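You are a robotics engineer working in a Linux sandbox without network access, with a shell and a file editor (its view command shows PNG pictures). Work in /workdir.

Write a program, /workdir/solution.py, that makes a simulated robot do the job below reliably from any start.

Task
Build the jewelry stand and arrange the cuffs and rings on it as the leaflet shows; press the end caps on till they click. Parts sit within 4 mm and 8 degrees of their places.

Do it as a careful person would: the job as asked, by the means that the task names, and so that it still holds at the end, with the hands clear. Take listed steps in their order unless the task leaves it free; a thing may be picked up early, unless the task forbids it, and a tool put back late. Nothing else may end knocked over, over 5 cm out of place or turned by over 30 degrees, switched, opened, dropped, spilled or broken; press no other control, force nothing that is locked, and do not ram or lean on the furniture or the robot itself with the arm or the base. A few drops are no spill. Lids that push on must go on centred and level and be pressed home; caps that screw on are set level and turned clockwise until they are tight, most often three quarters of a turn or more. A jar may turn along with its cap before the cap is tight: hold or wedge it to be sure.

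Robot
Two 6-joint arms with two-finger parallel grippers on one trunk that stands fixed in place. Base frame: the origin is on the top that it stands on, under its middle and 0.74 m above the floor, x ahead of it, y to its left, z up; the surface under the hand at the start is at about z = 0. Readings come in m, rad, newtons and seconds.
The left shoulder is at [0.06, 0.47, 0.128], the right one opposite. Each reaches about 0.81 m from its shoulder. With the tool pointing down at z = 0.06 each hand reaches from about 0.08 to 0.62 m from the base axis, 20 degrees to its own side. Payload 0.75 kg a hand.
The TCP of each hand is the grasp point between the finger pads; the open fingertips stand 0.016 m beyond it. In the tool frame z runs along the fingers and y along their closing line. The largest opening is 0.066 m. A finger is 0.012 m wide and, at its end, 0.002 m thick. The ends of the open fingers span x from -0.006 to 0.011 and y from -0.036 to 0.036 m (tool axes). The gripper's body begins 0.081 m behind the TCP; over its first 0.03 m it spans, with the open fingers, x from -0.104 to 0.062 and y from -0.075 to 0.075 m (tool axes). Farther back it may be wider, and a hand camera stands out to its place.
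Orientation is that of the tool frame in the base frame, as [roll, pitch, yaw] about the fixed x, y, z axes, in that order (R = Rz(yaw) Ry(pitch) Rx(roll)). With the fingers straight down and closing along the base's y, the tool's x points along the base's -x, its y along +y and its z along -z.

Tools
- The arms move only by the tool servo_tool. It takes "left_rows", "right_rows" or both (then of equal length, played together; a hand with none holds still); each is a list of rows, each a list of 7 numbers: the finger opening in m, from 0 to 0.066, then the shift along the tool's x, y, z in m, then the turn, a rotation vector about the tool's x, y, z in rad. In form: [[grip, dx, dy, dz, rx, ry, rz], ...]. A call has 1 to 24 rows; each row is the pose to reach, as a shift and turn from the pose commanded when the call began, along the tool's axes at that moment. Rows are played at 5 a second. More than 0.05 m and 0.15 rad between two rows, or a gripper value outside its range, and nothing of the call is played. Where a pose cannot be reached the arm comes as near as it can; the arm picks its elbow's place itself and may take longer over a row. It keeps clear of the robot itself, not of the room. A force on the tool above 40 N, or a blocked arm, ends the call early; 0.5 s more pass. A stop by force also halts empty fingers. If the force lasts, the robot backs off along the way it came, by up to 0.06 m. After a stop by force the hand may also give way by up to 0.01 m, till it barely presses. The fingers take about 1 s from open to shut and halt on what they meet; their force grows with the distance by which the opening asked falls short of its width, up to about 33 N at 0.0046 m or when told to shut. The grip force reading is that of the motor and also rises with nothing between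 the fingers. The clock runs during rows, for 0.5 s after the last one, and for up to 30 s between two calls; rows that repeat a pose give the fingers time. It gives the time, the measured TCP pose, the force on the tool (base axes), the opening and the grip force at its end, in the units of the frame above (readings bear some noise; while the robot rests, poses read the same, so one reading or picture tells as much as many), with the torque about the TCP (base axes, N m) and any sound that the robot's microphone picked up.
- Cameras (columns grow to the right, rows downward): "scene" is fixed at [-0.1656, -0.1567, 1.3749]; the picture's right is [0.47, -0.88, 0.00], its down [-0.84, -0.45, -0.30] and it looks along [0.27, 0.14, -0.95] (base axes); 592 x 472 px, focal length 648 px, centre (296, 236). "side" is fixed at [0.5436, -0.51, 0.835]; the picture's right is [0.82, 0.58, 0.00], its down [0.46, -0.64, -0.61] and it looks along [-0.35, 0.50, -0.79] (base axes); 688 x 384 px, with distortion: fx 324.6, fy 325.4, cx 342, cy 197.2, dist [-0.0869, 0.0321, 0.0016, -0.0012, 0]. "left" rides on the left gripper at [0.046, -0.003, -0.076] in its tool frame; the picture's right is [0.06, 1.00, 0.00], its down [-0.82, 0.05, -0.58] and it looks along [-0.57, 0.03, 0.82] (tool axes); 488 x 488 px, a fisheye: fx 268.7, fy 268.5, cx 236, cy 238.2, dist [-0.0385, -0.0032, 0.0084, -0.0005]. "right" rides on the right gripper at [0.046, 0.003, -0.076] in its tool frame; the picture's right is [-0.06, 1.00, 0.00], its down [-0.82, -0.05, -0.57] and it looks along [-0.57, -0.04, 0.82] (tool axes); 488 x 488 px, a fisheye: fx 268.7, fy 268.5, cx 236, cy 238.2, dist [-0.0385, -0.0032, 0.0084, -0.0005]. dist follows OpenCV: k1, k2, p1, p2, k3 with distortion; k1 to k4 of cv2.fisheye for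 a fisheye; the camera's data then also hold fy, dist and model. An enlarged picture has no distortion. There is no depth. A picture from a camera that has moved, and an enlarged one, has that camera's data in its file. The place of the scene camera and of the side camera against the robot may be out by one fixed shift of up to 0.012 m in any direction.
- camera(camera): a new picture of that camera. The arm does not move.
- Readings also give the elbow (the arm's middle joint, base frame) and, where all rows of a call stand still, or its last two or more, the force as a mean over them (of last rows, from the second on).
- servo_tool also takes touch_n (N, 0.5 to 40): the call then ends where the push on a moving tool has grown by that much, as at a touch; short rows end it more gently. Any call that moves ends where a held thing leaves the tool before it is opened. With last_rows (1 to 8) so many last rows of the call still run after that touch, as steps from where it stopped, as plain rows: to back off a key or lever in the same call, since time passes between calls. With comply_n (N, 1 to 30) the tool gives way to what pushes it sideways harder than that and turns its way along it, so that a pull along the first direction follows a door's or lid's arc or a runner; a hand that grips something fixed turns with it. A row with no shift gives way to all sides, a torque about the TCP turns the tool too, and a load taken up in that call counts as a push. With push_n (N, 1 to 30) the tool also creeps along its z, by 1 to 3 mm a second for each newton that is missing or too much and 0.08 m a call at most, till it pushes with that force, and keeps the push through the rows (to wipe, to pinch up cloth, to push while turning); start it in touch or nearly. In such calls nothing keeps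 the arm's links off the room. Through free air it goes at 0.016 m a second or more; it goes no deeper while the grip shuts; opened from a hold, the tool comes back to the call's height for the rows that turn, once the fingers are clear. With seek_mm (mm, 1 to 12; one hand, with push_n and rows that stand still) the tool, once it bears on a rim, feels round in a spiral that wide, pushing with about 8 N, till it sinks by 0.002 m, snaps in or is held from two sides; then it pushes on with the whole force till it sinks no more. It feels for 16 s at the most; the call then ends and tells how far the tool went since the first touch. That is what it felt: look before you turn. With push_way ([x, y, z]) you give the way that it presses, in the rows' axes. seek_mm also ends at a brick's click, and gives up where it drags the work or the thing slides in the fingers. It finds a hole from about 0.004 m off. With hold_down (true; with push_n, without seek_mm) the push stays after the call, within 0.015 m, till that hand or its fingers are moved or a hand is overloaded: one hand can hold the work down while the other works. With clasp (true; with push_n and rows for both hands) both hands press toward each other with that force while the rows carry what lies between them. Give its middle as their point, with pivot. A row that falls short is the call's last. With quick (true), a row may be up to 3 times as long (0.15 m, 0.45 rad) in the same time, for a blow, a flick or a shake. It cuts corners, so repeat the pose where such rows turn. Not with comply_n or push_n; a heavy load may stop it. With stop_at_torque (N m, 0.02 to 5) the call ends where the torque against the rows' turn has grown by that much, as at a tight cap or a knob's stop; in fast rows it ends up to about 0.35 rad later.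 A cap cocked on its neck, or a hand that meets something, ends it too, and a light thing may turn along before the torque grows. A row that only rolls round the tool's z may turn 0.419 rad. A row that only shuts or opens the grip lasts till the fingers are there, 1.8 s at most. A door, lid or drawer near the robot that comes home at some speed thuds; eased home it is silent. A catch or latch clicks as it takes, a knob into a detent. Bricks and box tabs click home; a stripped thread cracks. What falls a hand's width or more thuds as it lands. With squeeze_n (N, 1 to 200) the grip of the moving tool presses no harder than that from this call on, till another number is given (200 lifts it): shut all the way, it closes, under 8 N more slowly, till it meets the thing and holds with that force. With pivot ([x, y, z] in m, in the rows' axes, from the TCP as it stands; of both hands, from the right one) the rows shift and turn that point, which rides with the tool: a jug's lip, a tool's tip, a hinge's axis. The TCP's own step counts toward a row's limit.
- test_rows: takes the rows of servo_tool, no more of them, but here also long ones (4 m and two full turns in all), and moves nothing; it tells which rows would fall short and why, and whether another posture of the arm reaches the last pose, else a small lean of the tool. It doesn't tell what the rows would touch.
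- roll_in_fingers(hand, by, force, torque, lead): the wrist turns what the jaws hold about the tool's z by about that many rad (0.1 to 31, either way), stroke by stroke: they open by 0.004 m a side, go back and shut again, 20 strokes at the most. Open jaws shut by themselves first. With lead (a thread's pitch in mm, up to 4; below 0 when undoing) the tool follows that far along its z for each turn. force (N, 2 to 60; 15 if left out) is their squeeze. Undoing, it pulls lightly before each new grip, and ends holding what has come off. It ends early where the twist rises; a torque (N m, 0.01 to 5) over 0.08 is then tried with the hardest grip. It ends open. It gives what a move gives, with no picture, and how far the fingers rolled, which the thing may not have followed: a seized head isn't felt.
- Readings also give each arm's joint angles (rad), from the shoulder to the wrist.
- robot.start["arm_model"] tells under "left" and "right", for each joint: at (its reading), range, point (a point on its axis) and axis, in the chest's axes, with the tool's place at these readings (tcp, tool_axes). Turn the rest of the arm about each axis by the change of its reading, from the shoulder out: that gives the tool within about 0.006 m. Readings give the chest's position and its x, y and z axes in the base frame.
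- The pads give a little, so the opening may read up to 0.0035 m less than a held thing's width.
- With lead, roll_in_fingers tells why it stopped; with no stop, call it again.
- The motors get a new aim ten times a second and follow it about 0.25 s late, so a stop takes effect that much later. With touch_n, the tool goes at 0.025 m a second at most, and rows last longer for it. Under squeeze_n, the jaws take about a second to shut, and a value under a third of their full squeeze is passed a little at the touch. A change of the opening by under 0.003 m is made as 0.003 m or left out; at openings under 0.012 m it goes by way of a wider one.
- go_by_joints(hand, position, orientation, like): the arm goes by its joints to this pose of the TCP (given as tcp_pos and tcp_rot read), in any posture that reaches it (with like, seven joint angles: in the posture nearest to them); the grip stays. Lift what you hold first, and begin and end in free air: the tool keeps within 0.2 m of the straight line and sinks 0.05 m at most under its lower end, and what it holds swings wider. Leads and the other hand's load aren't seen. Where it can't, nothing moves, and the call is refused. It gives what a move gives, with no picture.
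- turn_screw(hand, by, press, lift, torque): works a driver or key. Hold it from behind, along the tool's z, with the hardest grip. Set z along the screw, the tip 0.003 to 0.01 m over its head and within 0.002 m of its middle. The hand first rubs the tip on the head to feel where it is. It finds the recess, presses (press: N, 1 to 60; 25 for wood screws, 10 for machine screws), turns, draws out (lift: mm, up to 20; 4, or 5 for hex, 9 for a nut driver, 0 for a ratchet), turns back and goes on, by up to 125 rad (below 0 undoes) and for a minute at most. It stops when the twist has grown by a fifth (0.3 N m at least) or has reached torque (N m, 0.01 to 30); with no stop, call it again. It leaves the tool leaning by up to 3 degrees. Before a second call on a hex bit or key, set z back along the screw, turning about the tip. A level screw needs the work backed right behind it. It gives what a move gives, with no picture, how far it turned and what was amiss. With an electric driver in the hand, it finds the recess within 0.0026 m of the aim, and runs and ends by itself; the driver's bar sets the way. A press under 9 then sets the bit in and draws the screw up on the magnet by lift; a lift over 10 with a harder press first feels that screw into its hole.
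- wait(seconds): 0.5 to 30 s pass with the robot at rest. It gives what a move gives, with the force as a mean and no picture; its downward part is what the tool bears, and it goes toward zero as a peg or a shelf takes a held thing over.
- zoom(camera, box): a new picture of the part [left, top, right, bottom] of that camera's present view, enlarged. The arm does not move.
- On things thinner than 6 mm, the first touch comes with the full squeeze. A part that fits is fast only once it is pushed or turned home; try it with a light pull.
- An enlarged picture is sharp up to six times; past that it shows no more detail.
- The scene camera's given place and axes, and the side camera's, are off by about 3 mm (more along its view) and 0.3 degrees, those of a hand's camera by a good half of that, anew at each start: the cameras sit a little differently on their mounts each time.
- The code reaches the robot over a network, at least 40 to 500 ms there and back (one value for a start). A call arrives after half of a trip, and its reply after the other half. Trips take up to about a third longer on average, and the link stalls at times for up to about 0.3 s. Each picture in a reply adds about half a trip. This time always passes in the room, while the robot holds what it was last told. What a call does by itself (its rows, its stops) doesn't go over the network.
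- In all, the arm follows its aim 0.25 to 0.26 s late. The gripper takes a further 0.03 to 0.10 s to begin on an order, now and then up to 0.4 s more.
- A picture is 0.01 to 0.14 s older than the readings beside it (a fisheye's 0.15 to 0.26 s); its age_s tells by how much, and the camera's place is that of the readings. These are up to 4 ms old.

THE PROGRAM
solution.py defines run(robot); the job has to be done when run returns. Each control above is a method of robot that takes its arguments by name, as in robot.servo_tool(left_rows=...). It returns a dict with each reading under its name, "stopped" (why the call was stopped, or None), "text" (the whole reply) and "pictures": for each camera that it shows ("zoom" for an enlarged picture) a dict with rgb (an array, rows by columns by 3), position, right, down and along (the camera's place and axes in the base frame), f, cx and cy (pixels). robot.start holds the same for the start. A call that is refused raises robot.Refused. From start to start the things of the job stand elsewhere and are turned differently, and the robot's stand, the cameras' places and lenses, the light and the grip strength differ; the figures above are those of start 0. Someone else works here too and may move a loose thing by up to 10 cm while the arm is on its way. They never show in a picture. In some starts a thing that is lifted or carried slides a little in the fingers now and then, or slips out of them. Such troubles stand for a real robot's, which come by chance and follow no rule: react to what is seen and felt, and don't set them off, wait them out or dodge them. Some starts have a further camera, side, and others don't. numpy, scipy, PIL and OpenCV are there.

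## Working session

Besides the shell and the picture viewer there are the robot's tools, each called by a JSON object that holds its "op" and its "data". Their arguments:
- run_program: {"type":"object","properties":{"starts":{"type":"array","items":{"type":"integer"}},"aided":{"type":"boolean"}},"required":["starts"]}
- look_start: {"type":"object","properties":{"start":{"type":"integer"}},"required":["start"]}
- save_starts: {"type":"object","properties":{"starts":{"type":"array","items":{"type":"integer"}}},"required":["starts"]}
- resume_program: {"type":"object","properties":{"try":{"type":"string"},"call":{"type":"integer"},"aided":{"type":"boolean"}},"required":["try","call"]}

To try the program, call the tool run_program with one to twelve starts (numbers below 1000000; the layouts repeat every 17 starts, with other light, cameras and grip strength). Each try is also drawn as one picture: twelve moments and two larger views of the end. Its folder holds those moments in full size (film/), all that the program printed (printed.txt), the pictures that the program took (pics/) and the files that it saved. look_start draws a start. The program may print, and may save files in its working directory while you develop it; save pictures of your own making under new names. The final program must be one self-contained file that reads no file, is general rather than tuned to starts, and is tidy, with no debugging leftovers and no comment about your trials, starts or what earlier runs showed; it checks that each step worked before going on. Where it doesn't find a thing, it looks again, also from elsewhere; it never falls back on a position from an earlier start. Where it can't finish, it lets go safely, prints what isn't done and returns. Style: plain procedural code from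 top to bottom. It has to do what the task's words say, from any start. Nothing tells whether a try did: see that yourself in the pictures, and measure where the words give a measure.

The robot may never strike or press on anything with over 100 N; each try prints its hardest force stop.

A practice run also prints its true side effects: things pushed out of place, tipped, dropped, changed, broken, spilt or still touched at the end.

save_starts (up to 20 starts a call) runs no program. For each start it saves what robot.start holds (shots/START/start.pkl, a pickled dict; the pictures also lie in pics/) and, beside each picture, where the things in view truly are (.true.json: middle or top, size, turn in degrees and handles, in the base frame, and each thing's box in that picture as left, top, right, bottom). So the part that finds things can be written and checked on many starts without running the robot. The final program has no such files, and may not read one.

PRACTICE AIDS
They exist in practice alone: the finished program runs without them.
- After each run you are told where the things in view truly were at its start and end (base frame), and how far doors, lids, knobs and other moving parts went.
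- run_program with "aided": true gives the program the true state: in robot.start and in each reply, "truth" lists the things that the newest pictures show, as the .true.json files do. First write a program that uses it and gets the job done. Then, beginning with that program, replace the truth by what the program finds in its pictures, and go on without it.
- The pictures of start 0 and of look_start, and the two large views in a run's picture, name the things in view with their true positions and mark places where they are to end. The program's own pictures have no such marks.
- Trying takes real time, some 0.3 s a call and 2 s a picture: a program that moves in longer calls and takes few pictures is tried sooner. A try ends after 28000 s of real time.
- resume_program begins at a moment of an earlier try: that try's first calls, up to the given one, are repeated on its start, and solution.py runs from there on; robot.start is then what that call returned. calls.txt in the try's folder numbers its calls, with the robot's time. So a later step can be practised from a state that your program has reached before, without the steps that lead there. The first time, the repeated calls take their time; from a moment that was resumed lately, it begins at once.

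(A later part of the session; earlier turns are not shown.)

View /workdir/v/m.png

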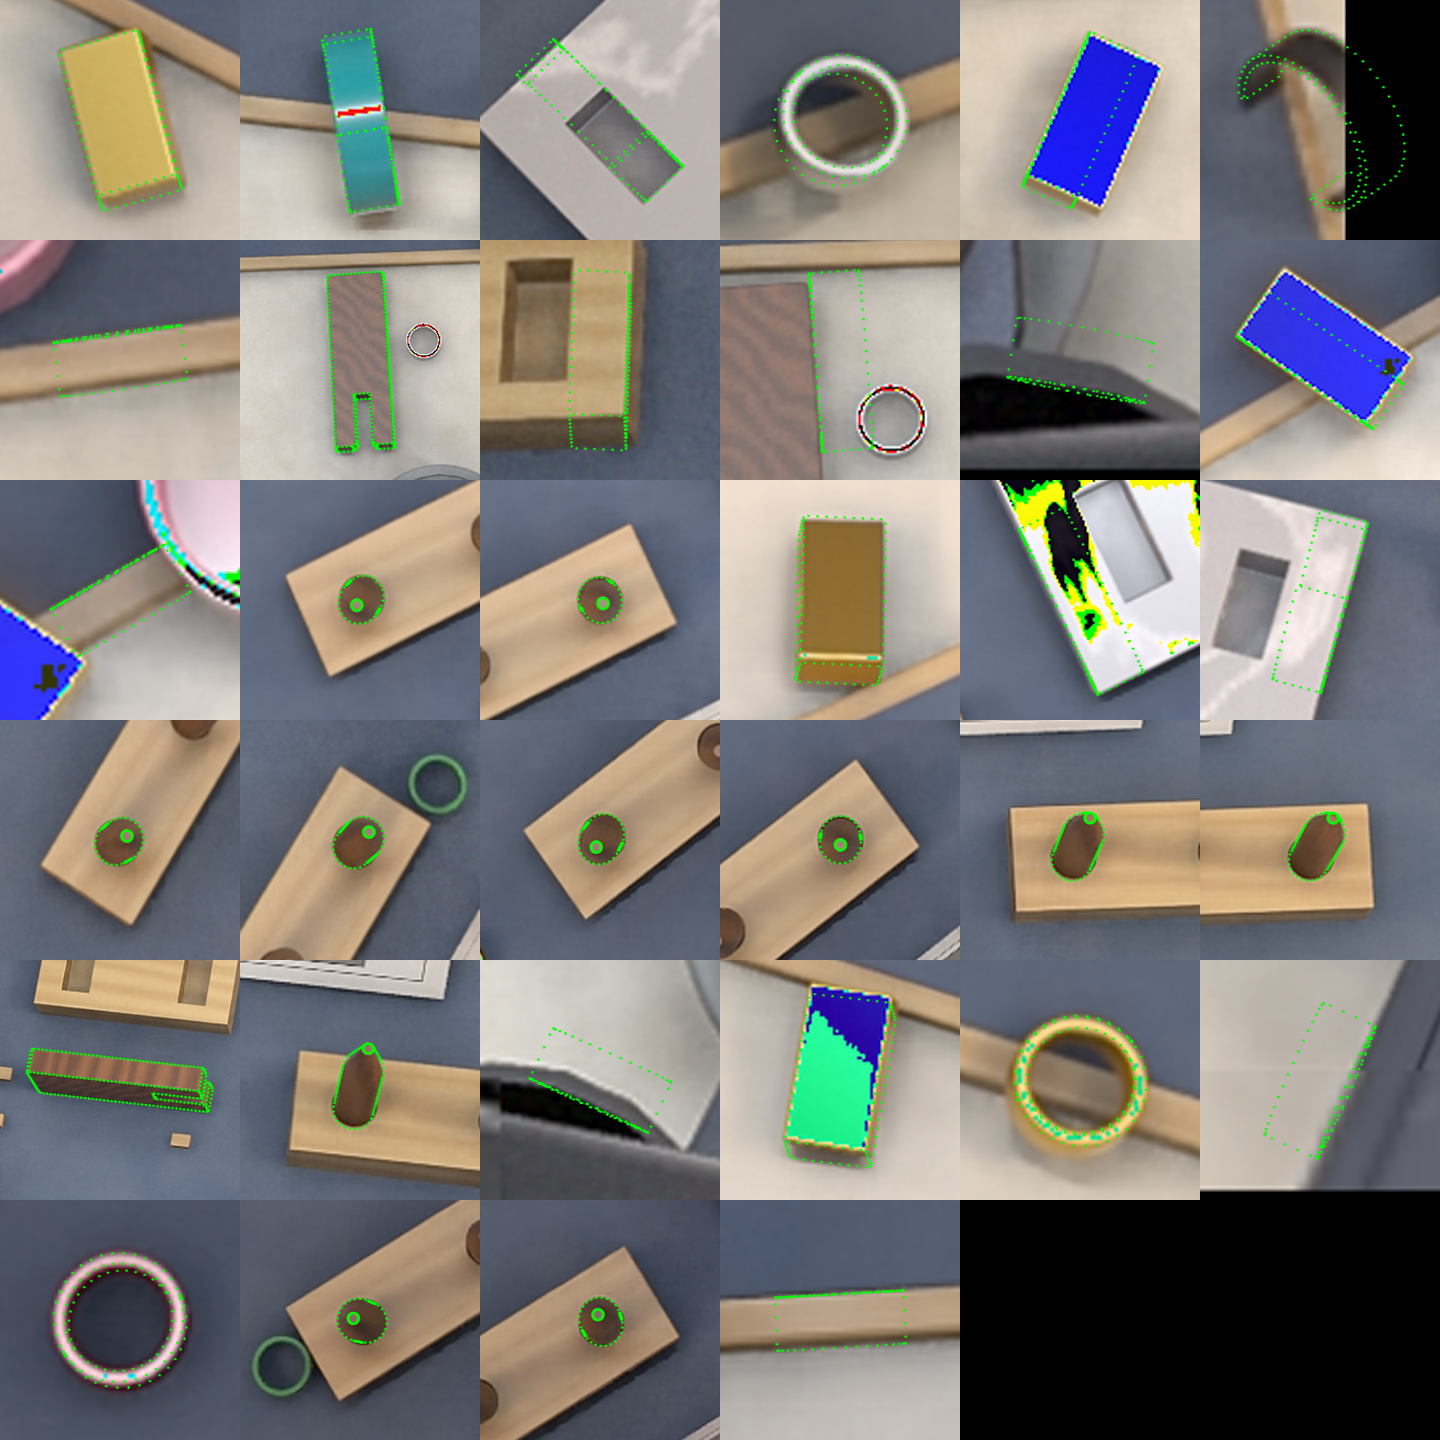

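```bash
cd /workdir; ls; ls src runs; wc -l src/*.py; cat src/a_geometry.py
```

```text
ba.pkl
ba.py
cal0.py
cal1.py
col.py
dev.py
fg.py
found.pkl
g1.py
g2.py
geo0.py
kin0.py
mont.py
ob.py
ob2.py
pics
pv.py
rect.py
runs
sh.pkl
sh.py
shots
solution.py
src
start0
ts.py
v
runs:
002_start0
003_start0
003_start1
003_start2
003_start3
003_start4
003_start5
003_start6
003_start7
003_start8
004_start10
004_start11
004_start12
004_start13
004_start14
004_start15
004_start16
004_start9
005_start0
005_start4
005_start8
006_start1
007_start1
007_start3
007_start6
008_start1
008_start3
009_start1

src:
a_geometry.py
b_world.py
c_vision.py
e1.py
e2.py
k.py
  175 src/a_geometry.py
  119 src/b_world.py
  318 src/c_vision.py
   46 src/e1.py
   26 src/e2.py
   33 src/k.py
  717 total
"""Builds the jewelry stand of the leaflet and arranges the cuffs and rings on it.

Poses are 4 x 4 matrices in the plate's frame: the origin lies on the table under the middle of the
base plate, x points to the leaflet, y to the left and z up. Lengths are in metres.
"""
import cv2
import numpy as np
from numpy.linalg import inv, norm
from scipy.spatial.transform import Rotation

MM = 0.001
DEG = np.pi / 180
X, Y, Z = np.eye(3)
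DOWN = np.diag([-1.0, 1.0, -1.0])
RANDOM = np.random.default_rng(0)


# ------------------------------------------------------------------------------------------ poses

def rot(axis, angle):
    """Turn about the x, y or z axis (0, 1, 2); takes arrays of angles too."""
    angle = np.asarray(angle, float)
    R = np.zeros(angle.shape + (3, 3))
    i, j = (axis + 1) % 3, (axis + 2) % 3
    R[..., axis, axis] = 1
    R[..., i, i] = R[..., j, j] = np.cos(angle)
    R[..., j, i] = np.sin(angle)
    R[..., i, j] = -np.sin(angle)
    return R


def pose(place=(0, 0, 0), R=np.eye(3)):
    place, R = np.asarray(place, float), np.asarray(R, float)
    T = np.zeros(np.broadcast_shapes(place.shape[:-1], R.shape[:-2]) + (4, 4))
    T[..., :3, :3], T[..., :3, 3], T[..., 3, 3] = R, place, 1
    return T


def at(x, y, z, yaw=0):
    """Pose from millimetres and degrees."""
    return pose(np.array([x, y, z]) * MM, rot(2, yaw * DEG))


def apply(T, points):
    return points @ np.swapaxes(T[..., :3, :3], -1, -2) + (T[..., None, :3, 3] if T.ndim > 2 else T[:3, 3])


def moved(T, step):
    """T shifted by step[:3] and turned about its own origin by the rotation vector step[3:]."""
    step = np.asarray(step, float)
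    return pose(T[:3, 3] + step[..., :3], Rotation.from_rotvec(step[..., 3:]).as_matrix() @ T[:3, :3])


def step_to(T, goal):
    """The step that moved() needs to get from T to goal."""
    return np.r_[goal[:3, 3] - T[:3, 3], Rotation.from_matrix(goal[:3, :3] @ T[:3, :3].T).as_rotvec()]


def raised(T, height):
    return pose(Z * height) @ T


def unit(v):
    return v / (norm(v, axis=-1, keepdims=True) + 1e-15)


def dot(a, b):
    return (a * b).sum(-1)


def spread(shift, turn):
    """Covariance of a pose from standard deviations in millimetres and degrees (one or three each)."""
    return np.diag(np.r_[np.ones(3) * shift * MM, np.ones(3) * turn * DEG] ** 2)


# ----------------------------------------------------------------------------------------- shapes

def loft(rings, closed=False, pitch=2.5):
    """Solid through a series of vertex rings (mm), with points along its edges and on its faces."""
    V = np.array(list(rings) + ([rings[0]] if closed else []), float) * MM
    quads = np.stack([V[:-1], np.roll(V[:-1], -1, 1), np.roll(V[1:], -1, 1), V[1:]], 2).reshape(-1, 4, 3)
    if not closed:
        quads = np.concatenate([quads, V[:1, ::-1], V[-1:]])
    area = np.cross(quads[:, 2] - quads[:, 0], quads[:, 3] - quads[:, 1])
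    quads, area = quads[norm(area, axis=1) > 1e-10], area[norm(area, axis=1) > 1e-10]
    if dot(area, quads[:, 0]).sum() < 0:
        quads, area = quads[:, ::-1], -area
    normals = unit(area)
    owners = {}
    for face, corners in enumerate(np.rint(quads * 1e7).astype(int).tolist()):
        for k in range(4):
            owners[tuple(corners[k - 1]), tuple(corners[k])] = face, k
    edges = []
    for (a, b), (face, k) in owners.items():
        if a < b and (b, a) in owners and normals[face] @ normals[owners[b, a][0]] < 0.9999:
            start, run = quads[face, k - 1], quads[face, k] - quads[face, k - 1]
            count = max(1, round(norm(run) / (pitch * MM)))
            edges += [(start + run * (i + 0.5) / count, run / count, normals[face], normals[owners[b, a][0]])
                      for i in range(count)]
    points, along, left, right = np.swapaxes(edges, 0, 1)
    sides = np.cross(normals[:, None], np.roll(quads, -1, 1) - quads)
    planes = np.concatenate([normals[:, None], sides], 1)
    faces = RANDOM.choice(len(quads), 160, p=norm(area, axis=1) / norm(area, axis=1).sum())
    skin = (RANDOM.dirichlet(np.ones(4), 160)[..., None] * quads[faces]).sum(1)
    return dict(points=points, along=along, left=left, right=right, sharp=dot(left, right) < 0.85,
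                planes=planes, offsets=dot(planes, quads[:, [0, 0, 1, 2, 3]]),
                skin=skin, skin_normals=normals[faces], radius=norm(V, axis=2).max())


def lathe(profile, axis=2, start=0, end=360, steps=36):
    """Solid of revolution from (radius, height) pairs in mm."""
    order = [0, 1, 2] if axis == 2 else [2, 0, 1]
    angles = np.linspace(start, end, steps + 1) * DEG
    rings = [[np.array([r * np.cos(a), r * np.sin(a), h])[order] for r, h in profile] for a in angles]
    return loft(rings[:-1], True) if end - start == 360 else loft(rings)


def stack(levels):
    """Solid from rectangles (half length x, half length y, height) in mm."""
    return loft([[(x, y, z), (-x, y, z), (-x, -y, z), (x, -y, z)] for x, y, z in levels])


def fork(levels):
    """U-shaped solid from (half thickness, outer y, outer z, inner y, inner z) down one prong, in mm."""
    return loft([[(t, s * y, z), (-t, s * y, z), (-t, s * v, w), (t, s * v, w)]
                 for s, prong in ((1, levels), (-1, levels[::-1])) for t, y, z, v, w in prong])


def hidden(shape, T, points, eye):
    """Which points the shape at pose T hides from the eye."""
    rays, origin = (points - eye) @ T[:3, :3], (eye - T[:3, 3]) @ T[:3, :3]
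    near = np.flatnonzero(norm(np.cross(unit(rays), origin), axis=1) < shape["radius"])
    heights = shape["planes"] @ origin - shape["offsets"]
    facing = heights[:, 0] > 0
    rates = shape["planes"][facing] @ rays[near].T
    reach = heights[facing, :1] / np.maximum(-rates[:, 0], 1e-12)
    inside = (heights[facing, 1:, None] + reach[:, None] * rates[:, 1:] >= 0).all(1)
    result = np.zeros(len(points), bool)
    result[near] = (inside & (reach < 1 - 0.5 * MM / norm(rays[near], axis=1))).any(0)
    return result


def outline(shape, T, eye, blockers=()):
    """The bits of edge that the eye sees: middles, spans and, on the silhouette, the way outward."""
    rays = (eye - T[:3, 3]) @ T[:3, :3] - shape["points"]
    left, right = dot(rays, shape["left"]) > 0, dot(rays, shape["right"]) > 0
    pick = np.flatnonzero((left != right) | left & shape["sharp"])
    points = apply(T, shape["points"][pick])
    seen = np.ones(len(pick), bool)
    for other, place in ([(shape, T)] if "planes" in shape else []) + list(blockers):
        seen &= ~hidden(other, place, points, eye)
    outward = (shape["left"] + shape["right"])[pick] * (left != right)[pick, None]
    return points[seen], shape["along"][pick[seen]] @ T[:3, :3].T, outward[seen] @ T[:3, :3].T


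def lines(paths, pitch):
    """Edges that lie on no modelled solid, from paths of corners in mm."""
    edges = []
    for path in paths:
        for a, b in zip(np.array(path[:-1], float), np.array(path[1:], float)):
            count = max(1, round(norm(b - a) / pitch))
            edges += [(a + (b - a) * (i + 0.5) / count, (b - a) / count) for i in range(count)]
    points, along = np.swapaxes(edges, 0, 1) * MM
    up = np.tile(Z, (len(points), 1))
    return dict(points=points, along=along, left=up, right=up, sharp=np.ones(len(points), bool))


def rectangle(x, y, length, width, z):
    return [(x + i * length / 2, y + j * width / 2, z) for i, j in ((1, 1), (-1, 1), (-1, -1), (1, -1), (1, 1))]


def circle(x, y, diameter, z, steps):
    return [(x + diameter / 2 * np.cos(a), y + diameter / 2 * np.sin(a), z)
            for a in np.linspace(0, 2 * np.pi, steps + 1)]
```

```bash
cd /workdir; cat src/b_world.py
```

```text
# -------------------------------------------------------------------------------------- the world

def solid(x, y, z, size, R=np.eye(3)):
    """An obstacle in mm: a box of three half sizes, or a cylinder of radius and half length."""
    return pose(np.array([x, y, z]) * MM, R), np.array(size) * MM


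def ground_block(x, y, length, width, top):
    return solid(x, y, top / 2, (length / 2, width / 2, top / 2))


PLATE_TOP, POCKET_FLOOR, STAND_X = 29, 14, 35
BLOCKS = [(0, 0, 150, 230, PLATE_TOP), (75, 227.5, 60, 125, 27), (75, -207.5, 40, 100, 27)]
GROUND = [ground_block(72.5, 0, 521, 776, 9)] + [ground_block(*block) for block in BLOCKS]
GROUND += [ground_block(x, y, 8, 12, 13) for x in (-30.5, 1.2) for y in (185.2, 305.3)]
LEAFLET = pose(np.array([129, 0, 9]) * MM, rot(1, 29 * DEG)) @ at(10, 0, 170)
SOCKETS, CONE_HOLES, RECESS = [(STAND_X, 86), (STAND_X, -86)], [(-42, -25), (-42, -80)], (-36, 60)
UPRIGHT_STORE, CONE_STORE = [(75, 190), (75, 265)], [(75, -180), (75, -235)]
FIXTURE = lines(
    [rectangle(*block) for block in BLOCKS] + [rectangle(72.5, 0, 509, 764, 9)]
    + [rectangle(x, y, 37.6, 17.6, PLATE_TOP) for x, y in SOCKETS]
    + [rectangle(x, y, 37.6, 17.6, 27) for x, y in UPRIGHT_STORE]
    + [circle(x, y, 16.2, PLATE_TOP, 16) for x, y in CONE_HOLES] + [circle(*RECESS, 52.6, PLATE_TOP, 36)], 5)
SCREENS = [(stack([(length / 2 - 1, width / 2 - 1, 9), (length / 2 - 1, width / 2 - 1, top - 0.2)]), at(x, y, 0))
           for x, y, length, width, top in BLOCKS] + [(stack([(12, 215, -170), (12, 215, 175)]), LEAFLET)]

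ON_SIDE, ON_FACE, OVER = rot(0, np.pi / 2), rot(1, np.pi / 2), rot(0, np.pi)
HALF_TURN = [np.eye(3), rot(2, np.pi)]
ROUND = list(rot(2, np.arange(24) * 15 * DEG))

# Each kind of part: its shape, its hull as obstacles, the ways it can lie (with the range and step of
# its heading in degrees), and the turns that leave it the same.
KINDS = dict(
    upright=dict(shape=fork([(7.9, 17.9, 54.9, 7.2, 54.9), (7.9, 17.9, 52.7, 5, 52.7),
                             (7.9, 17.9, -53.7, 5, 22.9), (7.9, 16.7, -54.9, 5, 22.9)]),
                 hull=[solid(0, 0, 0, (8, 18, 55))], same=HALF_TURN,
                 pockets=[at(x, y, POCKET_FLOOR + 55, 90) for x, y in UPRIGHT_STORE],
                 lies=[(np.eye(3), 180, 10), (ON_FACE, 360, 6), (ON_SIDE, 360, 6), (OVER, 180, 10)]),
    bar=dict(shape=lathe([(0, -92.7), (3.9, -92.7), (3.9, -76), (16, -76), (16, 76), (3.9, 76), (3.9, 92.7),
                          (0, 92.7)], axis=0),
             hull=[solid(0, 0, 0, (16, 76), ON_FACE), solid(0, 0, 0, (4, 93), ON_FACE)],
             same=[R @ S for R in rot(0, np.arange(24) * 15 * DEG) for S in HALF_TURN], lies=[(np.eye(3), 180, 4)]),
    cap=dict(shape=stack([(0, 0, 7), (10.7, 20.7, 7), (10.7, 20.7, -7), (8.4, 18.4, -7), (8.4, 18.4, 3), (0, 0, 3)]),
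             hull=[solid(0, 0, 0, (11, 21, 7))], same=HALF_TURN,
             lies=[(np.eye(3), 180, 10), (OVER, 180, 10), (ON_FACE, 360, 12), (ON_SIDE, 360, 15)]),
    cuff=dict(shape=lathe([(28, -7.8), (28, 7.8), (25.5, 7.8), (25.5, -7.8)], axis=0, start=-43, end=223, steps=38),
              hull=[solid(0, 0, 0, (28, 8), ON_FACE)], same=HALF_TURN,
              lies=[(np.eye(3), 180, 7.5), (ON_FACE, 360, 15), (OVER, 180, 7.5)]),
    cone=dict(shape=lathe([(0, -33), (6.5, -33), (7.5, -32), (7.5, 11), (1.9, 33), (0, 33)], steps=24),
              hull=[solid(0, 0, 0, (7.5, 33))], same=ROUND, lies=[(np.eye(3), 1, 1), (ON_FACE, 360, 10)],
              pockets=[at(x, y, POCKET_FLOOR + 33) for x, y in CONE_STORE]),
    ring=dict(shape=lathe([(10.9, -4.5), (10.9, 4.5), (9.1, 4.5), (9.1, -4.5)]),
              hull=[solid(0, 0, 0, (11, 4.5))], same=ROUND + [R @ OVER for R in ROUND],
              lies=[(np.eye(3), 1, 1), (ON_FACE, 180, 15)]),
    dish=dict(shape=lathe([(0, -13), (25, -13), (25, 12.3), (22, 12.3), (22, -9.5), (0, -9.5)]),
              hull=[solid(0, 0, 0, (25, 13))], same=ROUND,
              lies=[(np.eye(3), 1, 1), (OVER, 1, 1), (ON_FACE, 360, 15)]))

# Each colour: a path in the plane of (red against green, yellow against blue), its width, and the
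# range of its brightness against that of the mat.
COLOURS = dict(
    walnut=([(0.27, 0.25), (0.48, 0.6)], 0.07, (0.0, 1.6)),
    velvet=([(0.28, 0.0), (0.8, 0.0)], 0.08, (0.3, 1.6)),
    gold=([(0.0, 0.3), (0.14, 0.62), (0.24, 0.8), (0.4, 1.35)], 0.08, (0.0, 9)),
    teal=([(-0.35, -0.17), (-1.4, -0.7)], 0.12, (0.0, 9)),
    green=([(-0.3, -0.1), (-0.3, 0.1), (-0.85, 0.2)], 0.12, (0.0, 9)),
    red=([(0.5, 0.15), (0.9, 0.45), (1.4, 0.65)], 0.13, (0.0, 9)),
    pink=([(0.14, 0.02), (0.6, 0.13)], 0.06, (0.8, 9)),
    black=([(-0.02, -0.12), (0.13, 0.16)], 0.06, (0.0, 0.65)),
    silver=([(-0.04, -0.1), (0.15, 0.22)], 0.06, (0.85, 9)))

# Name, kind and colour of the parts, the most striking ones first.
PARTS = [("bar", "bar", "velvet"), ("dish", "dish", "pink"), ("teal cuff", "cuff", "teal"),
         ("green ring", "ring", "green"), ("red ring", "ring", "red"),
         ("first upright", "upright", "walnut"), ("second upright", "upright", "walnut"),
         ("first cone", "cone", "walnut"), ("second cone", "cone", "walnut"),
         ("gold cuff", "cuff", "gold"), ("first cap", "cap", "gold"), ("second cap", "cap", "gold"),
         ("gold ring", "ring", "gold"), ("black cuff", "cuff", "black"),
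         ("silver cuff", "cuff", "silver"), ("silver ring", "ring", "silver")]


def distance(obstacle, points):
    """Signed distance of points from an obstacle."""
    T, size = obstacle
    d = np.abs((points - T[:3, 3]) @ T[:3, :3])
    if len(size) == 2:
        d = np.stack([np.hypot(d[..., 0], d[..., 1]), d[..., 2]], -1)
    d = d - size
    return norm(np.maximum(d, 0), axis=-1) + np.minimum(d.max(-1), 0)


def hull(part, T=None):
    return [((part["pose"] if T is None else T) @ place, size) for place, size in part["hull"]]


def ground_height(points):
    height = np.zeros(points.shape[:-1])
    for T, size in GROUND:
        height[(np.abs(points[..., :2] - T[:2, 3]) < size[:2] - MM).all(-1)] = 2 * size[2]
    return height


def set_down(shape, T, height):
    """T shifted up or down so that the lowest point of the shape is at this height."""
    return raised(T, height - apply(T, shape["points"])[:, 2].min())


def settled(shape, T):
    """T tilted and lowered as the shape would come to rest on the steps of the ground."""
    points = shape["points"][::1 + len(shape["points"]) // 800]
    tilts = np.array([(0, 0, 0, a, b, 0) for a in (0, -1, 1, -2, 2) for b in (0, -1, 1, -2, 2)], float)
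    for size in (8, 8, 4, 2, 1, 0.5):
        trials = moved(T, tilts * size * DEG)
        places = apply(trials, points)
        lifts = (ground_height(places) - places[..., 2]).max(1)
        T = raised(trials[lifts.argmin()], lifts.min())
    return T
```

```bash
cd /workdir; cat src/c_vision.py
```

```text
# ----------------------------------------------------------------------------------------- vision

def make_view(picture, T):
    """A picture prepared for measuring, taken by a camera at pose T."""
    rgb = picture["rgb"].astype(np.float32)
    view = dict(T=T, f=np.array([picture["f"], picture.get("fy", picture["f"])]), rgb=rgb,
                centre=np.array([picture["cx"], picture["cy"]]) - 0.5,
                fisheye=picture["dist"] if picture.get("model") == "fisheye" else None,
                tone=cv2.GaussianBlur(np.sqrt(rgb + 10), (0, 0), 0.7), free=np.zeros(rgb.shape[:2], np.uint8))
    view["free"][2:-2, 2:-2] = 1
    if view["fisheye"] is not None:
        rows, columns = np.indices(rgb.shape[:2])
        view["free"] &= np.hypot(columns - view["centre"][0], rows - view["centre"][1]) < 0.94 * picture["f"]
    view["level"] = mat_brightness(view)
    return view


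def camera_pose(picture):
    axes = np.column_stack([picture["right"], picture["down"], picture["along"]])
    return pose(picture["position"], Rotation.from_matrix(axes).as_matrix())


def project(view, points):
    d = (points - view["T"][:3, 3]) @ view["T"][:3, :3]
    if view["fisheye"] is None:
        return d[..., :2] / np.maximum(d[..., 2:], MM) * view["f"] + view["centre"]
    r = norm(d[..., :2], axis=-1, keepdims=True) + 1e-12
    angle = np.minimum(np.arctan2(r, d[..., 2:]), 1.5)
    angle = angle * np.polyval([*view["fisheye"][::-1], 1], angle ** 2)
    return d[..., :2] * angle / r * view["f"] + view["centre"]


def pixel_size(view, point):
    """Metres that a pixel spans at this point."""
    ray = point - view["T"][:3, 3]
    return (norm(ray) if view["fisheye"] is not None else ray @ view["T"][:3, 2]) / view["f"][0]


def sample(image, pixels, mode=cv2.INTER_LINEAR):
    grid = pixels.astype(np.float32).reshape(len(pixels), -1, 2)
    return cv2.remap(image, grid, None, mode).reshape(pixels.shape[:-1] + image.shape[2:])


def in_view(view, points):
    return sample(view["free"], project(view, points), cv2.INTER_NEAREST) > 0 if len(points) else np.zeros(0, bool)


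def edge_profiles(view, points, along, reach):
    """Contrast across bits of edge, how a shift moves each across itself, and its length in pixels."""
    pixels = project(view, points)
    slopes = np.stack([(project(view, points + 1e-5 * axis) - pixels) / 1e-5 for axis in np.eye(3)], 1)
    spans = (slopes * along[..., None]).sum(1)
    tangents = unit(spans)
    normals = tangents[:, ::-1] * [-1, 1]
    scan = pixels[:, None] + np.arange(-reach - 1, reach + 2)[:, None] * normals[:, None]
    tone = sum(sample(view["tone"], scan + shift * tangents[:, None]) for shift in (-1.5, 0, 1.5)) / 3
    free = sample(view["free"], scan, cv2.INTER_NEAREST)
    contrast = norm(tone[:, 2:] - tone[:, :-2], axis=2) * free[:, 2:] * free[:, :-2]
    return contrast, dot(slopes, normals[:, None]), norm(spans, axis=1)


def nearest_edges(contrast, expected, width):
    """For each profile, the offset of the best edge near the expected one, and its weight (0 to 1)."""
    before, here, after = contrast[:, :-2], contrast[:, 1:-1], contrast[:, 2:]
    peak = (here > before) & (here >= after) & (before > 0) & (after > 0)
    offsets = np.arange(here.shape[1]) - here.shape[1] // 2
    offsets = offsets + peak * 0.5 * (before - after) / np.minimum(before - 2 * here + after, -1e-9)
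    weights = peak * here ** 2 / (here ** 2 + 0.6) * np.exp(-0.5 * ((offsets - expected[:, None]) / width) ** 2)
    best = np.arange(len(here)), weights.argmax(1)
    return offsets[best], weights[best]


def fit(view, shape, guess, covariance, blockers=(), reaches=(10, 5, 4)):
    """Moves a shape from the guess till its edges lie on those of the picture.

    Gives the pose, its covariance, the share of its visible edges that were found, and their length.
    """
    T, stiffness = guess, inv(covariance)
    for reach in reaches:
        points, along, _ = outline(shape, T, view["T"][:3, 3], blockers)
        seen = in_view(view, points)
        if seen.sum() < 8:
            return dict(pose=guess, covariance=covariance, support=0.0, length=0.0)
        contrast, slopes, spans = edge_profiles(view, points[seen], along[seen], reach)
        J = np.c_[slopes, np.cross(points[seen] - T[:3, 3], slopes)]
        shares = np.minimum(spans, 6) / np.minimum(spans, 6).sum()
        back, step = step_to(T, guess), np.zeros(6)
        if reach > 5:
            reward = cv2.GaussianBlur(contrast ** 2 / (contrast ** 2 + 1.5), (0, 1), reach / 14)
            cloud = inv(stiffness + J.T @ (J * shares[:, None]) * 16 / reach ** 2)
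            for _ in range(7):
                trials = np.r_[[step], RANDOM.multivariate_normal(step, cloud, 600, method="cholesky")]
                offsets = np.clip(np.rint(trials @ J.T).astype(int) + reach, 0, 2 * reach)
                scores = 60 * reward[np.arange(len(J)), offsets] @ shares
                best = trials[np.argsort(dot((trials - back) @ stiffness, trials - back) / 2 - scores)[:20]]
                step, cloud = best[0], 0.3 * cloud + 0.9 * np.cov(best.T)
        trust = shares * min(300, spans.sum() / 2)
        for width in (2.0, 1.5, 1.0, 1.0):
            offsets, weights = nearest_edges(contrast, J @ step, width)
            information = stiffness + J.T @ (J * (trust * weights)[:, None])
            step = np.linalg.solve(information, stiffness @ back + J.T @ (trust * weights * offsets))
        T = moved(T, step)
    return dict(pose=T, covariance=inv(information), support=weights @ shares,
                length=spans.sum() * pixel_size(view, T[:3, 3]))


def onto_level(view, pixels, height):
    """Where the rays of pixels meet a level plane."""
    d = (np.asarray(pixels, float) - view["centre"]) / view["f"]
    if view["fisheye"] is not None:
        r = angle = norm(d, axis=-1, keepdims=True) + 1e-9
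        for _ in range(4):
            angle = r / np.polyval([*view["fisheye"][::-1], 1], angle ** 2)
        d = d * np.tan(np.minimum(angle, 1.5)) / r
    rays = np.concatenate([d, np.ones_like(d[..., :1])], -1) @ view["T"][:3, :3].T
    return view["T"][:3, 3] + rays * (height - view["T"][2, 3]) / np.minimum(rays[..., 2:], -1e-6)


def mat_brightness(view):
    """How bright the mat is, or would be, in this picture."""
    rows, columns = np.nonzero(view["free"][::12, ::12])
    places = onto_level(view, np.c_[columns, rows] * 12, 5 * MM)
    height = ground_height(places)
    ratios = view["rgb"][rows * 12, columns * 12].mean(1) / np.where(height > 0, 1, 2.3)
    near = (height < 10 * MM) & (places[:, 0] < 0.12) & (places[:, 0] > -0.4) & (np.abs(places[:, 1]) < 0.5)
    return np.median(ratios[near]) if near.sum() > 20 else 75.0


def likeness(rgb, colour, level):
    """How well each pixel matches a colour (0 to 1); level is the brightness of the mat."""
    path, width, (low, high) = COLOURS[colour]
    log = np.log(rgb + 12)
    hue = np.stack([log[..., 0] - log[..., 1], (log[..., 0] + log[..., 1]) / 2 - log[..., 2]], -1)
    squares = []
    for a, b in zip(np.float32(path[:-1]), np.float32(path[1:])):
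        share = np.clip((hue - a) @ (b - a) / ((b - a) @ (b - a)), 0, 1)
        squares.append(((hue - a - share[..., None] * (b - a)) ** 2).sum(-1))
    bright = rgb.mean(-1) / level + 0.01
    off = np.log(np.clip(bright, low, high) / bright) / 0.2
    match = np.exp(-0.5 * (np.min(squares, 0) / width ** 2 + off ** 2))
    return np.maximum(match, 0.6 * (rgb[..., 1] > 240)) if colour in ("gold", "silver") else match


def edge_maps(tone):
    """For eight directions of the normal: how surely an edge runs there (0 to 1)."""
    gx, gy = cv2.Sobel(tone, -1, 1, 0) / 4, cv2.Sobel(tone, -1, 0, 1) / 4
    xx, xy, yy = dot(gx, gx), dot(gx, gy), dot(gy, gy)
    maps = []
    for angle in np.arange(8) * np.pi / 8:
        excess = np.maximum((xx - yy) * np.cos(2 * angle) + 2 * xy * np.sin(2 * angle), 0)
        maps.append(cv2.GaussianBlur(excess ** 2 / ((excess + 1.5) * (xx + yy + 0.01)), (0, 0), 1.0))
    return np.array(maps, np.float32)


def edge_bins(view, points, along):
    spans = project(view, points + along / 2) - project(view, points - along / 2)
    return np.rint(np.arctan2(spans[:, 0], -spans[:, 1]) * 8 / np.pi).astype(int) % 8, norm(spans, axis=1)


def skin_and_margin(view, shape, T, points, outward):
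    """Pixels on the shape, and pixels just outside its silhouette."""
    eye, rim = view["T"][:3, 3], norm(outward, axis=1) > 0
    skin = apply(T, shape["skin"])
    skin = skin[dot(shape["skin_normals"] @ T[:3, :3].T, unit(eye - skin)) > 0.2]
    rays = unit(points[rim] - eye)
    away = unit(outward[rim] - rays * dot(rays, outward[rim])[:, None])
    return project(view, skin), project(view, points[rim] + 2.5 * MM * away)


def sweep(view, part, centre, span):
    """Tries every way that the part can lie within span of a place; gives poses, the best ones first."""
    shape, eye = part["shape"], view["T"][:3, 3]
    cell = max(0.7 * MM, shape["radius"] / 40)
    scale = max(1.0, cell / pixel_size(view, centre))
    slide = int(span / pixel_size(view, centre) / scale) + 1
    half = slide + int(1.5 * shape["radius"] / pixel_size(view, centre) / scale) + 6
    middle = project(view, centre)
    size = int(round(2 * half * scale))
    grid = middle + (np.indices((size, size)).transpose(2, 1, 0) + 0.5 - size / 2)
    rgb, free = [cv2.resize(sample(view[key], grid).astype(np.float32), (2 * half, 2 * half),
                            interpolation=cv2.INTER_AREA) for key in ("rgb", "free")]
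    free = cv2.erode(free, np.ones((5, 5))) > 0.99
    maps = np.r_[edge_maps(np.sqrt(rgb + 10)), [likeness(rgb, part["colour"], view["level"])]] * free
    windows = np.lib.stride_tricks.sliding_window_view(maps.astype(np.float32), (2 * slide, 2 * slide), (1, 2))

    def gather(layers, pixels):
        index = np.clip(np.rint((pixels - middle) / scale).astype(int) + half - slide, 0, 2 * (half - slide))
        return windows[layers, index[:, 1], index[:, 0]].mean(0) if len(index) else 0

    found = []
    for way, (R, turn, pitch) in enumerate(part["lies"]):
        for heading in np.arange(0, turn, pitch) * DEG:
            T = set_down(shape, pose(centre, rot(2, heading) @ R), ground_height(centre))
            T[:3, 3] = onto_level(view, middle, T[2, 3])
            points, along, outward = outline(shape, T, eye)
            bins, spans = edge_bins(view, points, along)
            weights = np.cumsum(spans * np.where(norm(outward, axis=1) > 0, 1, 0.5))
            pick = np.searchsorted(weights, (np.arange(70) + 0.5) / 70 * weights[-1])
            skin, margin = skin_and_margin(view, shape, T, points[pick], outward[pick])
            score = gather(bins[pick], project(view, points[pick]))
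            score = score + 0.4 * gather(8, skin[:30]) - 0.25 * gather(8, margin[::2])
            row, column = np.unravel_index(score.argmax(), score.shape)
            T[:3, 3] = onto_level(view, middle + (np.array([column, row]) + 0.5 - slide) * scale, T[2, 3])
            found.append((score.max(), way, T))
    found.sort(key=lambda entry: -entry[0])
    ways = [entry[1] for entry in found]
    return [T for rank, (score, way, T) in enumerate(found)
            if (rank < 2 or way not in ways[:rank]) and score > 0.75 * found[0][0]]


def judge(view, part, result):
    """Adds to a fit its merit (how sure it is, 0 to 1) and its gain (how much of the picture it explains)."""
    points, _, outward = outline(part["shape"], result["pose"], view["T"][:3, 3])
    matches = []
    for pixels in skin_and_margin(view, part["shape"], result["pose"], points, outward):
        pixels = pixels[sample(view["free"], pixels, cv2.INTER_NEAREST) > 0] if len(pixels) else pixels
        matches.append(likeness(sample(view["rgb"], pixels), part["colour"], view["level"]).mean()
                       if len(pixels) else 0.0)
    colour = 0.3 + 0.7 * matches[0] - 0.2 * matches[1]
    plenty = result["length"] / (result["length"] + part["shape"]["radius"])
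    return dict(result, merit=result["support"] * plenty * colour,
                gain=(result["support"] - 0.35) * result["length"] * colour)


def fits_lying(view, part, T):
    """Fits of a part that lies near T: one for each level of the ground that it may rest on."""
    shape, results = part["shape"], []
    heights = np.unique(ground_height(apply(T, shape["points"] * 1.1)))
    for height in heights:
        guess, middle = set_down(shape, T, height), project(view, T[:3, 3])
        for _ in range(2 if len(heights) > 1 else 1):
            guess[:3, 3] = onto_level(view, middle, guess[2, 3])
            guess = settled(shape, guess) if len(heights) > 1 else guess
            guess[:3, 3] = onto_level(view, middle, guess[2, 3])
            result = fit(view, shape, guess, spread(np.array([3, 3, 0.4]), np.array([0.7, 0.7, 8])), SCREENS, (7, 4))
            guess, middle = result["pose"].copy(), project(view, result["pose"][:3, 3])
        results.append(judge(view, part, result))
    return results


def unexplained_edges(view, known):
    """Edge strength over the work area, without the fixture and the parts that are known."""
    tone = view["tone"]
    strength = dot(*[cv2.Sobel(tone, -1, 1, 0) / 4] * 2) + dot(*[cv2.Sobel(tone, -1, 0, 1) / 4] * 2)
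    strength = strength / (strength + 3) * cv2.erode(view["free"], np.ones((5, 5)))
    pixels = np.indices(strength[::4, ::4].shape).transpose(1, 2, 0)[..., ::-1] * 4
    places = onto_level(view, pixels, 15 * MM)
    weight = in_work_area(places) * np.where(ground_height(places) > 28 * MM, 0.3, 1.0)
    strength *= cv2.resize(weight, strength.shape[::-1], interpolation=cv2.INTER_NEAREST)
    for part in known:
        blank_out(view, strength, part)
    return strength


def blank_out(view, image, part):
    corners = cv2.convexHull(project(view, apply(part["pose"], part["shape"]["points"] * 1.05)).astype(np.int32))
    cv2.fillConvexPoly(image, corners, 0)
    cv2.polylines(image, [corners], True, 0, 5)


def search(view, wanted, known):
    """Looks for the wanted parts all over a picture and notes the pose of those that it finds."""
    edges, known = unexplained_edges(view, known), list(known)
    small = cv2.resize(view["rgb"], None, fx=0.5, fy=0.5, interpolation=cv2.INTER_AREA)
    for part in wanted:
        radius = part["shape"]["radius"]
        results = [judge(view, part, fit(view, part["shape"], T, spread(0.7, 2), SCREENS, (5, 4)))
                   for T in part.get("pockets", [])]
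        match = likeness(small, part["colour"], view["level"])
        evidence = match * cv2.resize(cv2.dilate(edges, np.ones((3, 3))), match.shape[::-1])
        size = radius / pixel_size(view, onto_level(view, np.array(edges.shape[::-1]) / 2, 0)) / 2
        evidence = cv2.GaussianBlur(evidence, (0, 0), 0.6 * size)
        strongest = evidence.max()
        for attempt in range(12):
            row, column = np.unravel_index(evidence.argmax(), evidence.shape)
            good = any(result["merit"] > 0.45 for result in results)
            if evidence[row, column] <= (0.6 if good else 0.15) * strongest:
                break
            cv2.circle(evidence, (int(column), int(row)), int(1.3 * size) + 1, 0, -1)
            centre = onto_level(view, [2 * column + 0.5, 2 * row + 0.5], 9 * MM + min(radius / 2, 20 * MM))
            for T in sweep(view, part, centre, 0.8 * radius + 3 * MM):
                results += fits_lying(view, part, T)
            results = [result for result in results if not overlaps(part, result["pose"], known)]
        least = max([0.25] + [0.7 * result["merit"] for result in results])
        results = [result for result in results if result["merit"] > least]
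        if results:
            best = max(results, key=lambda result: result["gain"])
            part.update(pose=best["pose"], merit=best["merit"])
            known.append(part)
            blank_out(view, edges, part)


def overlaps(part, T, others):
    points = apply(T, part["shape"]["points"][::5])
    return any((distance(obstacle, points) < 0.5 * MM).mean() > 0.2 for other in others for obstacle in hull(other))


def stitch(whole, zooms, T):
    """One large view from enlarged pictures of the same fixed camera."""
    scale = np.median([zoom["f"] for zoom in zooms]) / whole["f"]
    base = cv2.resize(whole["rgb"].astype(np.float32), None, fx=scale, fy=scale, interpolation=cv2.INTER_LINEAR)
    total, weight = base * 1e-3, np.full(base.shape[:2], 1e-3, np.float32)
    for zoom in zooms:
        k = scale * whole["f"] / zoom["f"]
        shift = [scale * whole[c] - 0.5 - k * (zoom[c] - 0.5) for c in ("cx", "cy")]
        rows, columns = np.indices(zoom["rgb"].shape[:2])
        inset = np.minimum(np.minimum(rows, rows[::-1]), np.minimum(columns, columns[:, ::-1]))
        layers = np.dstack([zoom["rgb"], np.minimum(inset, 20)]).astype(np.float32)
        layers = cv2.warpAffine(layers, np.c_[k * np.eye(2), shift], base.shape[1::-1], flags=cv2.INTER_LINEAR)
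        inner = layers[..., 3] > 10
        total += layers[..., :3] * layers[..., 3:] * (base[inner].mean(0) / layers[inner][:, :3].mean(0))
        weight += layers[..., 3]
    x, y, width, height = cv2.boundingRect((weight > 0.5).astype(np.uint8))
    box = np.s_[y:y + height, x:x + width]
    return make_view(dict(rgb=(total / weight[..., None])[box], f=scale * whole["f"], cx=scale * whole["cx"] - x,
                          cy=scale * whole["cy"] - y), T)
```

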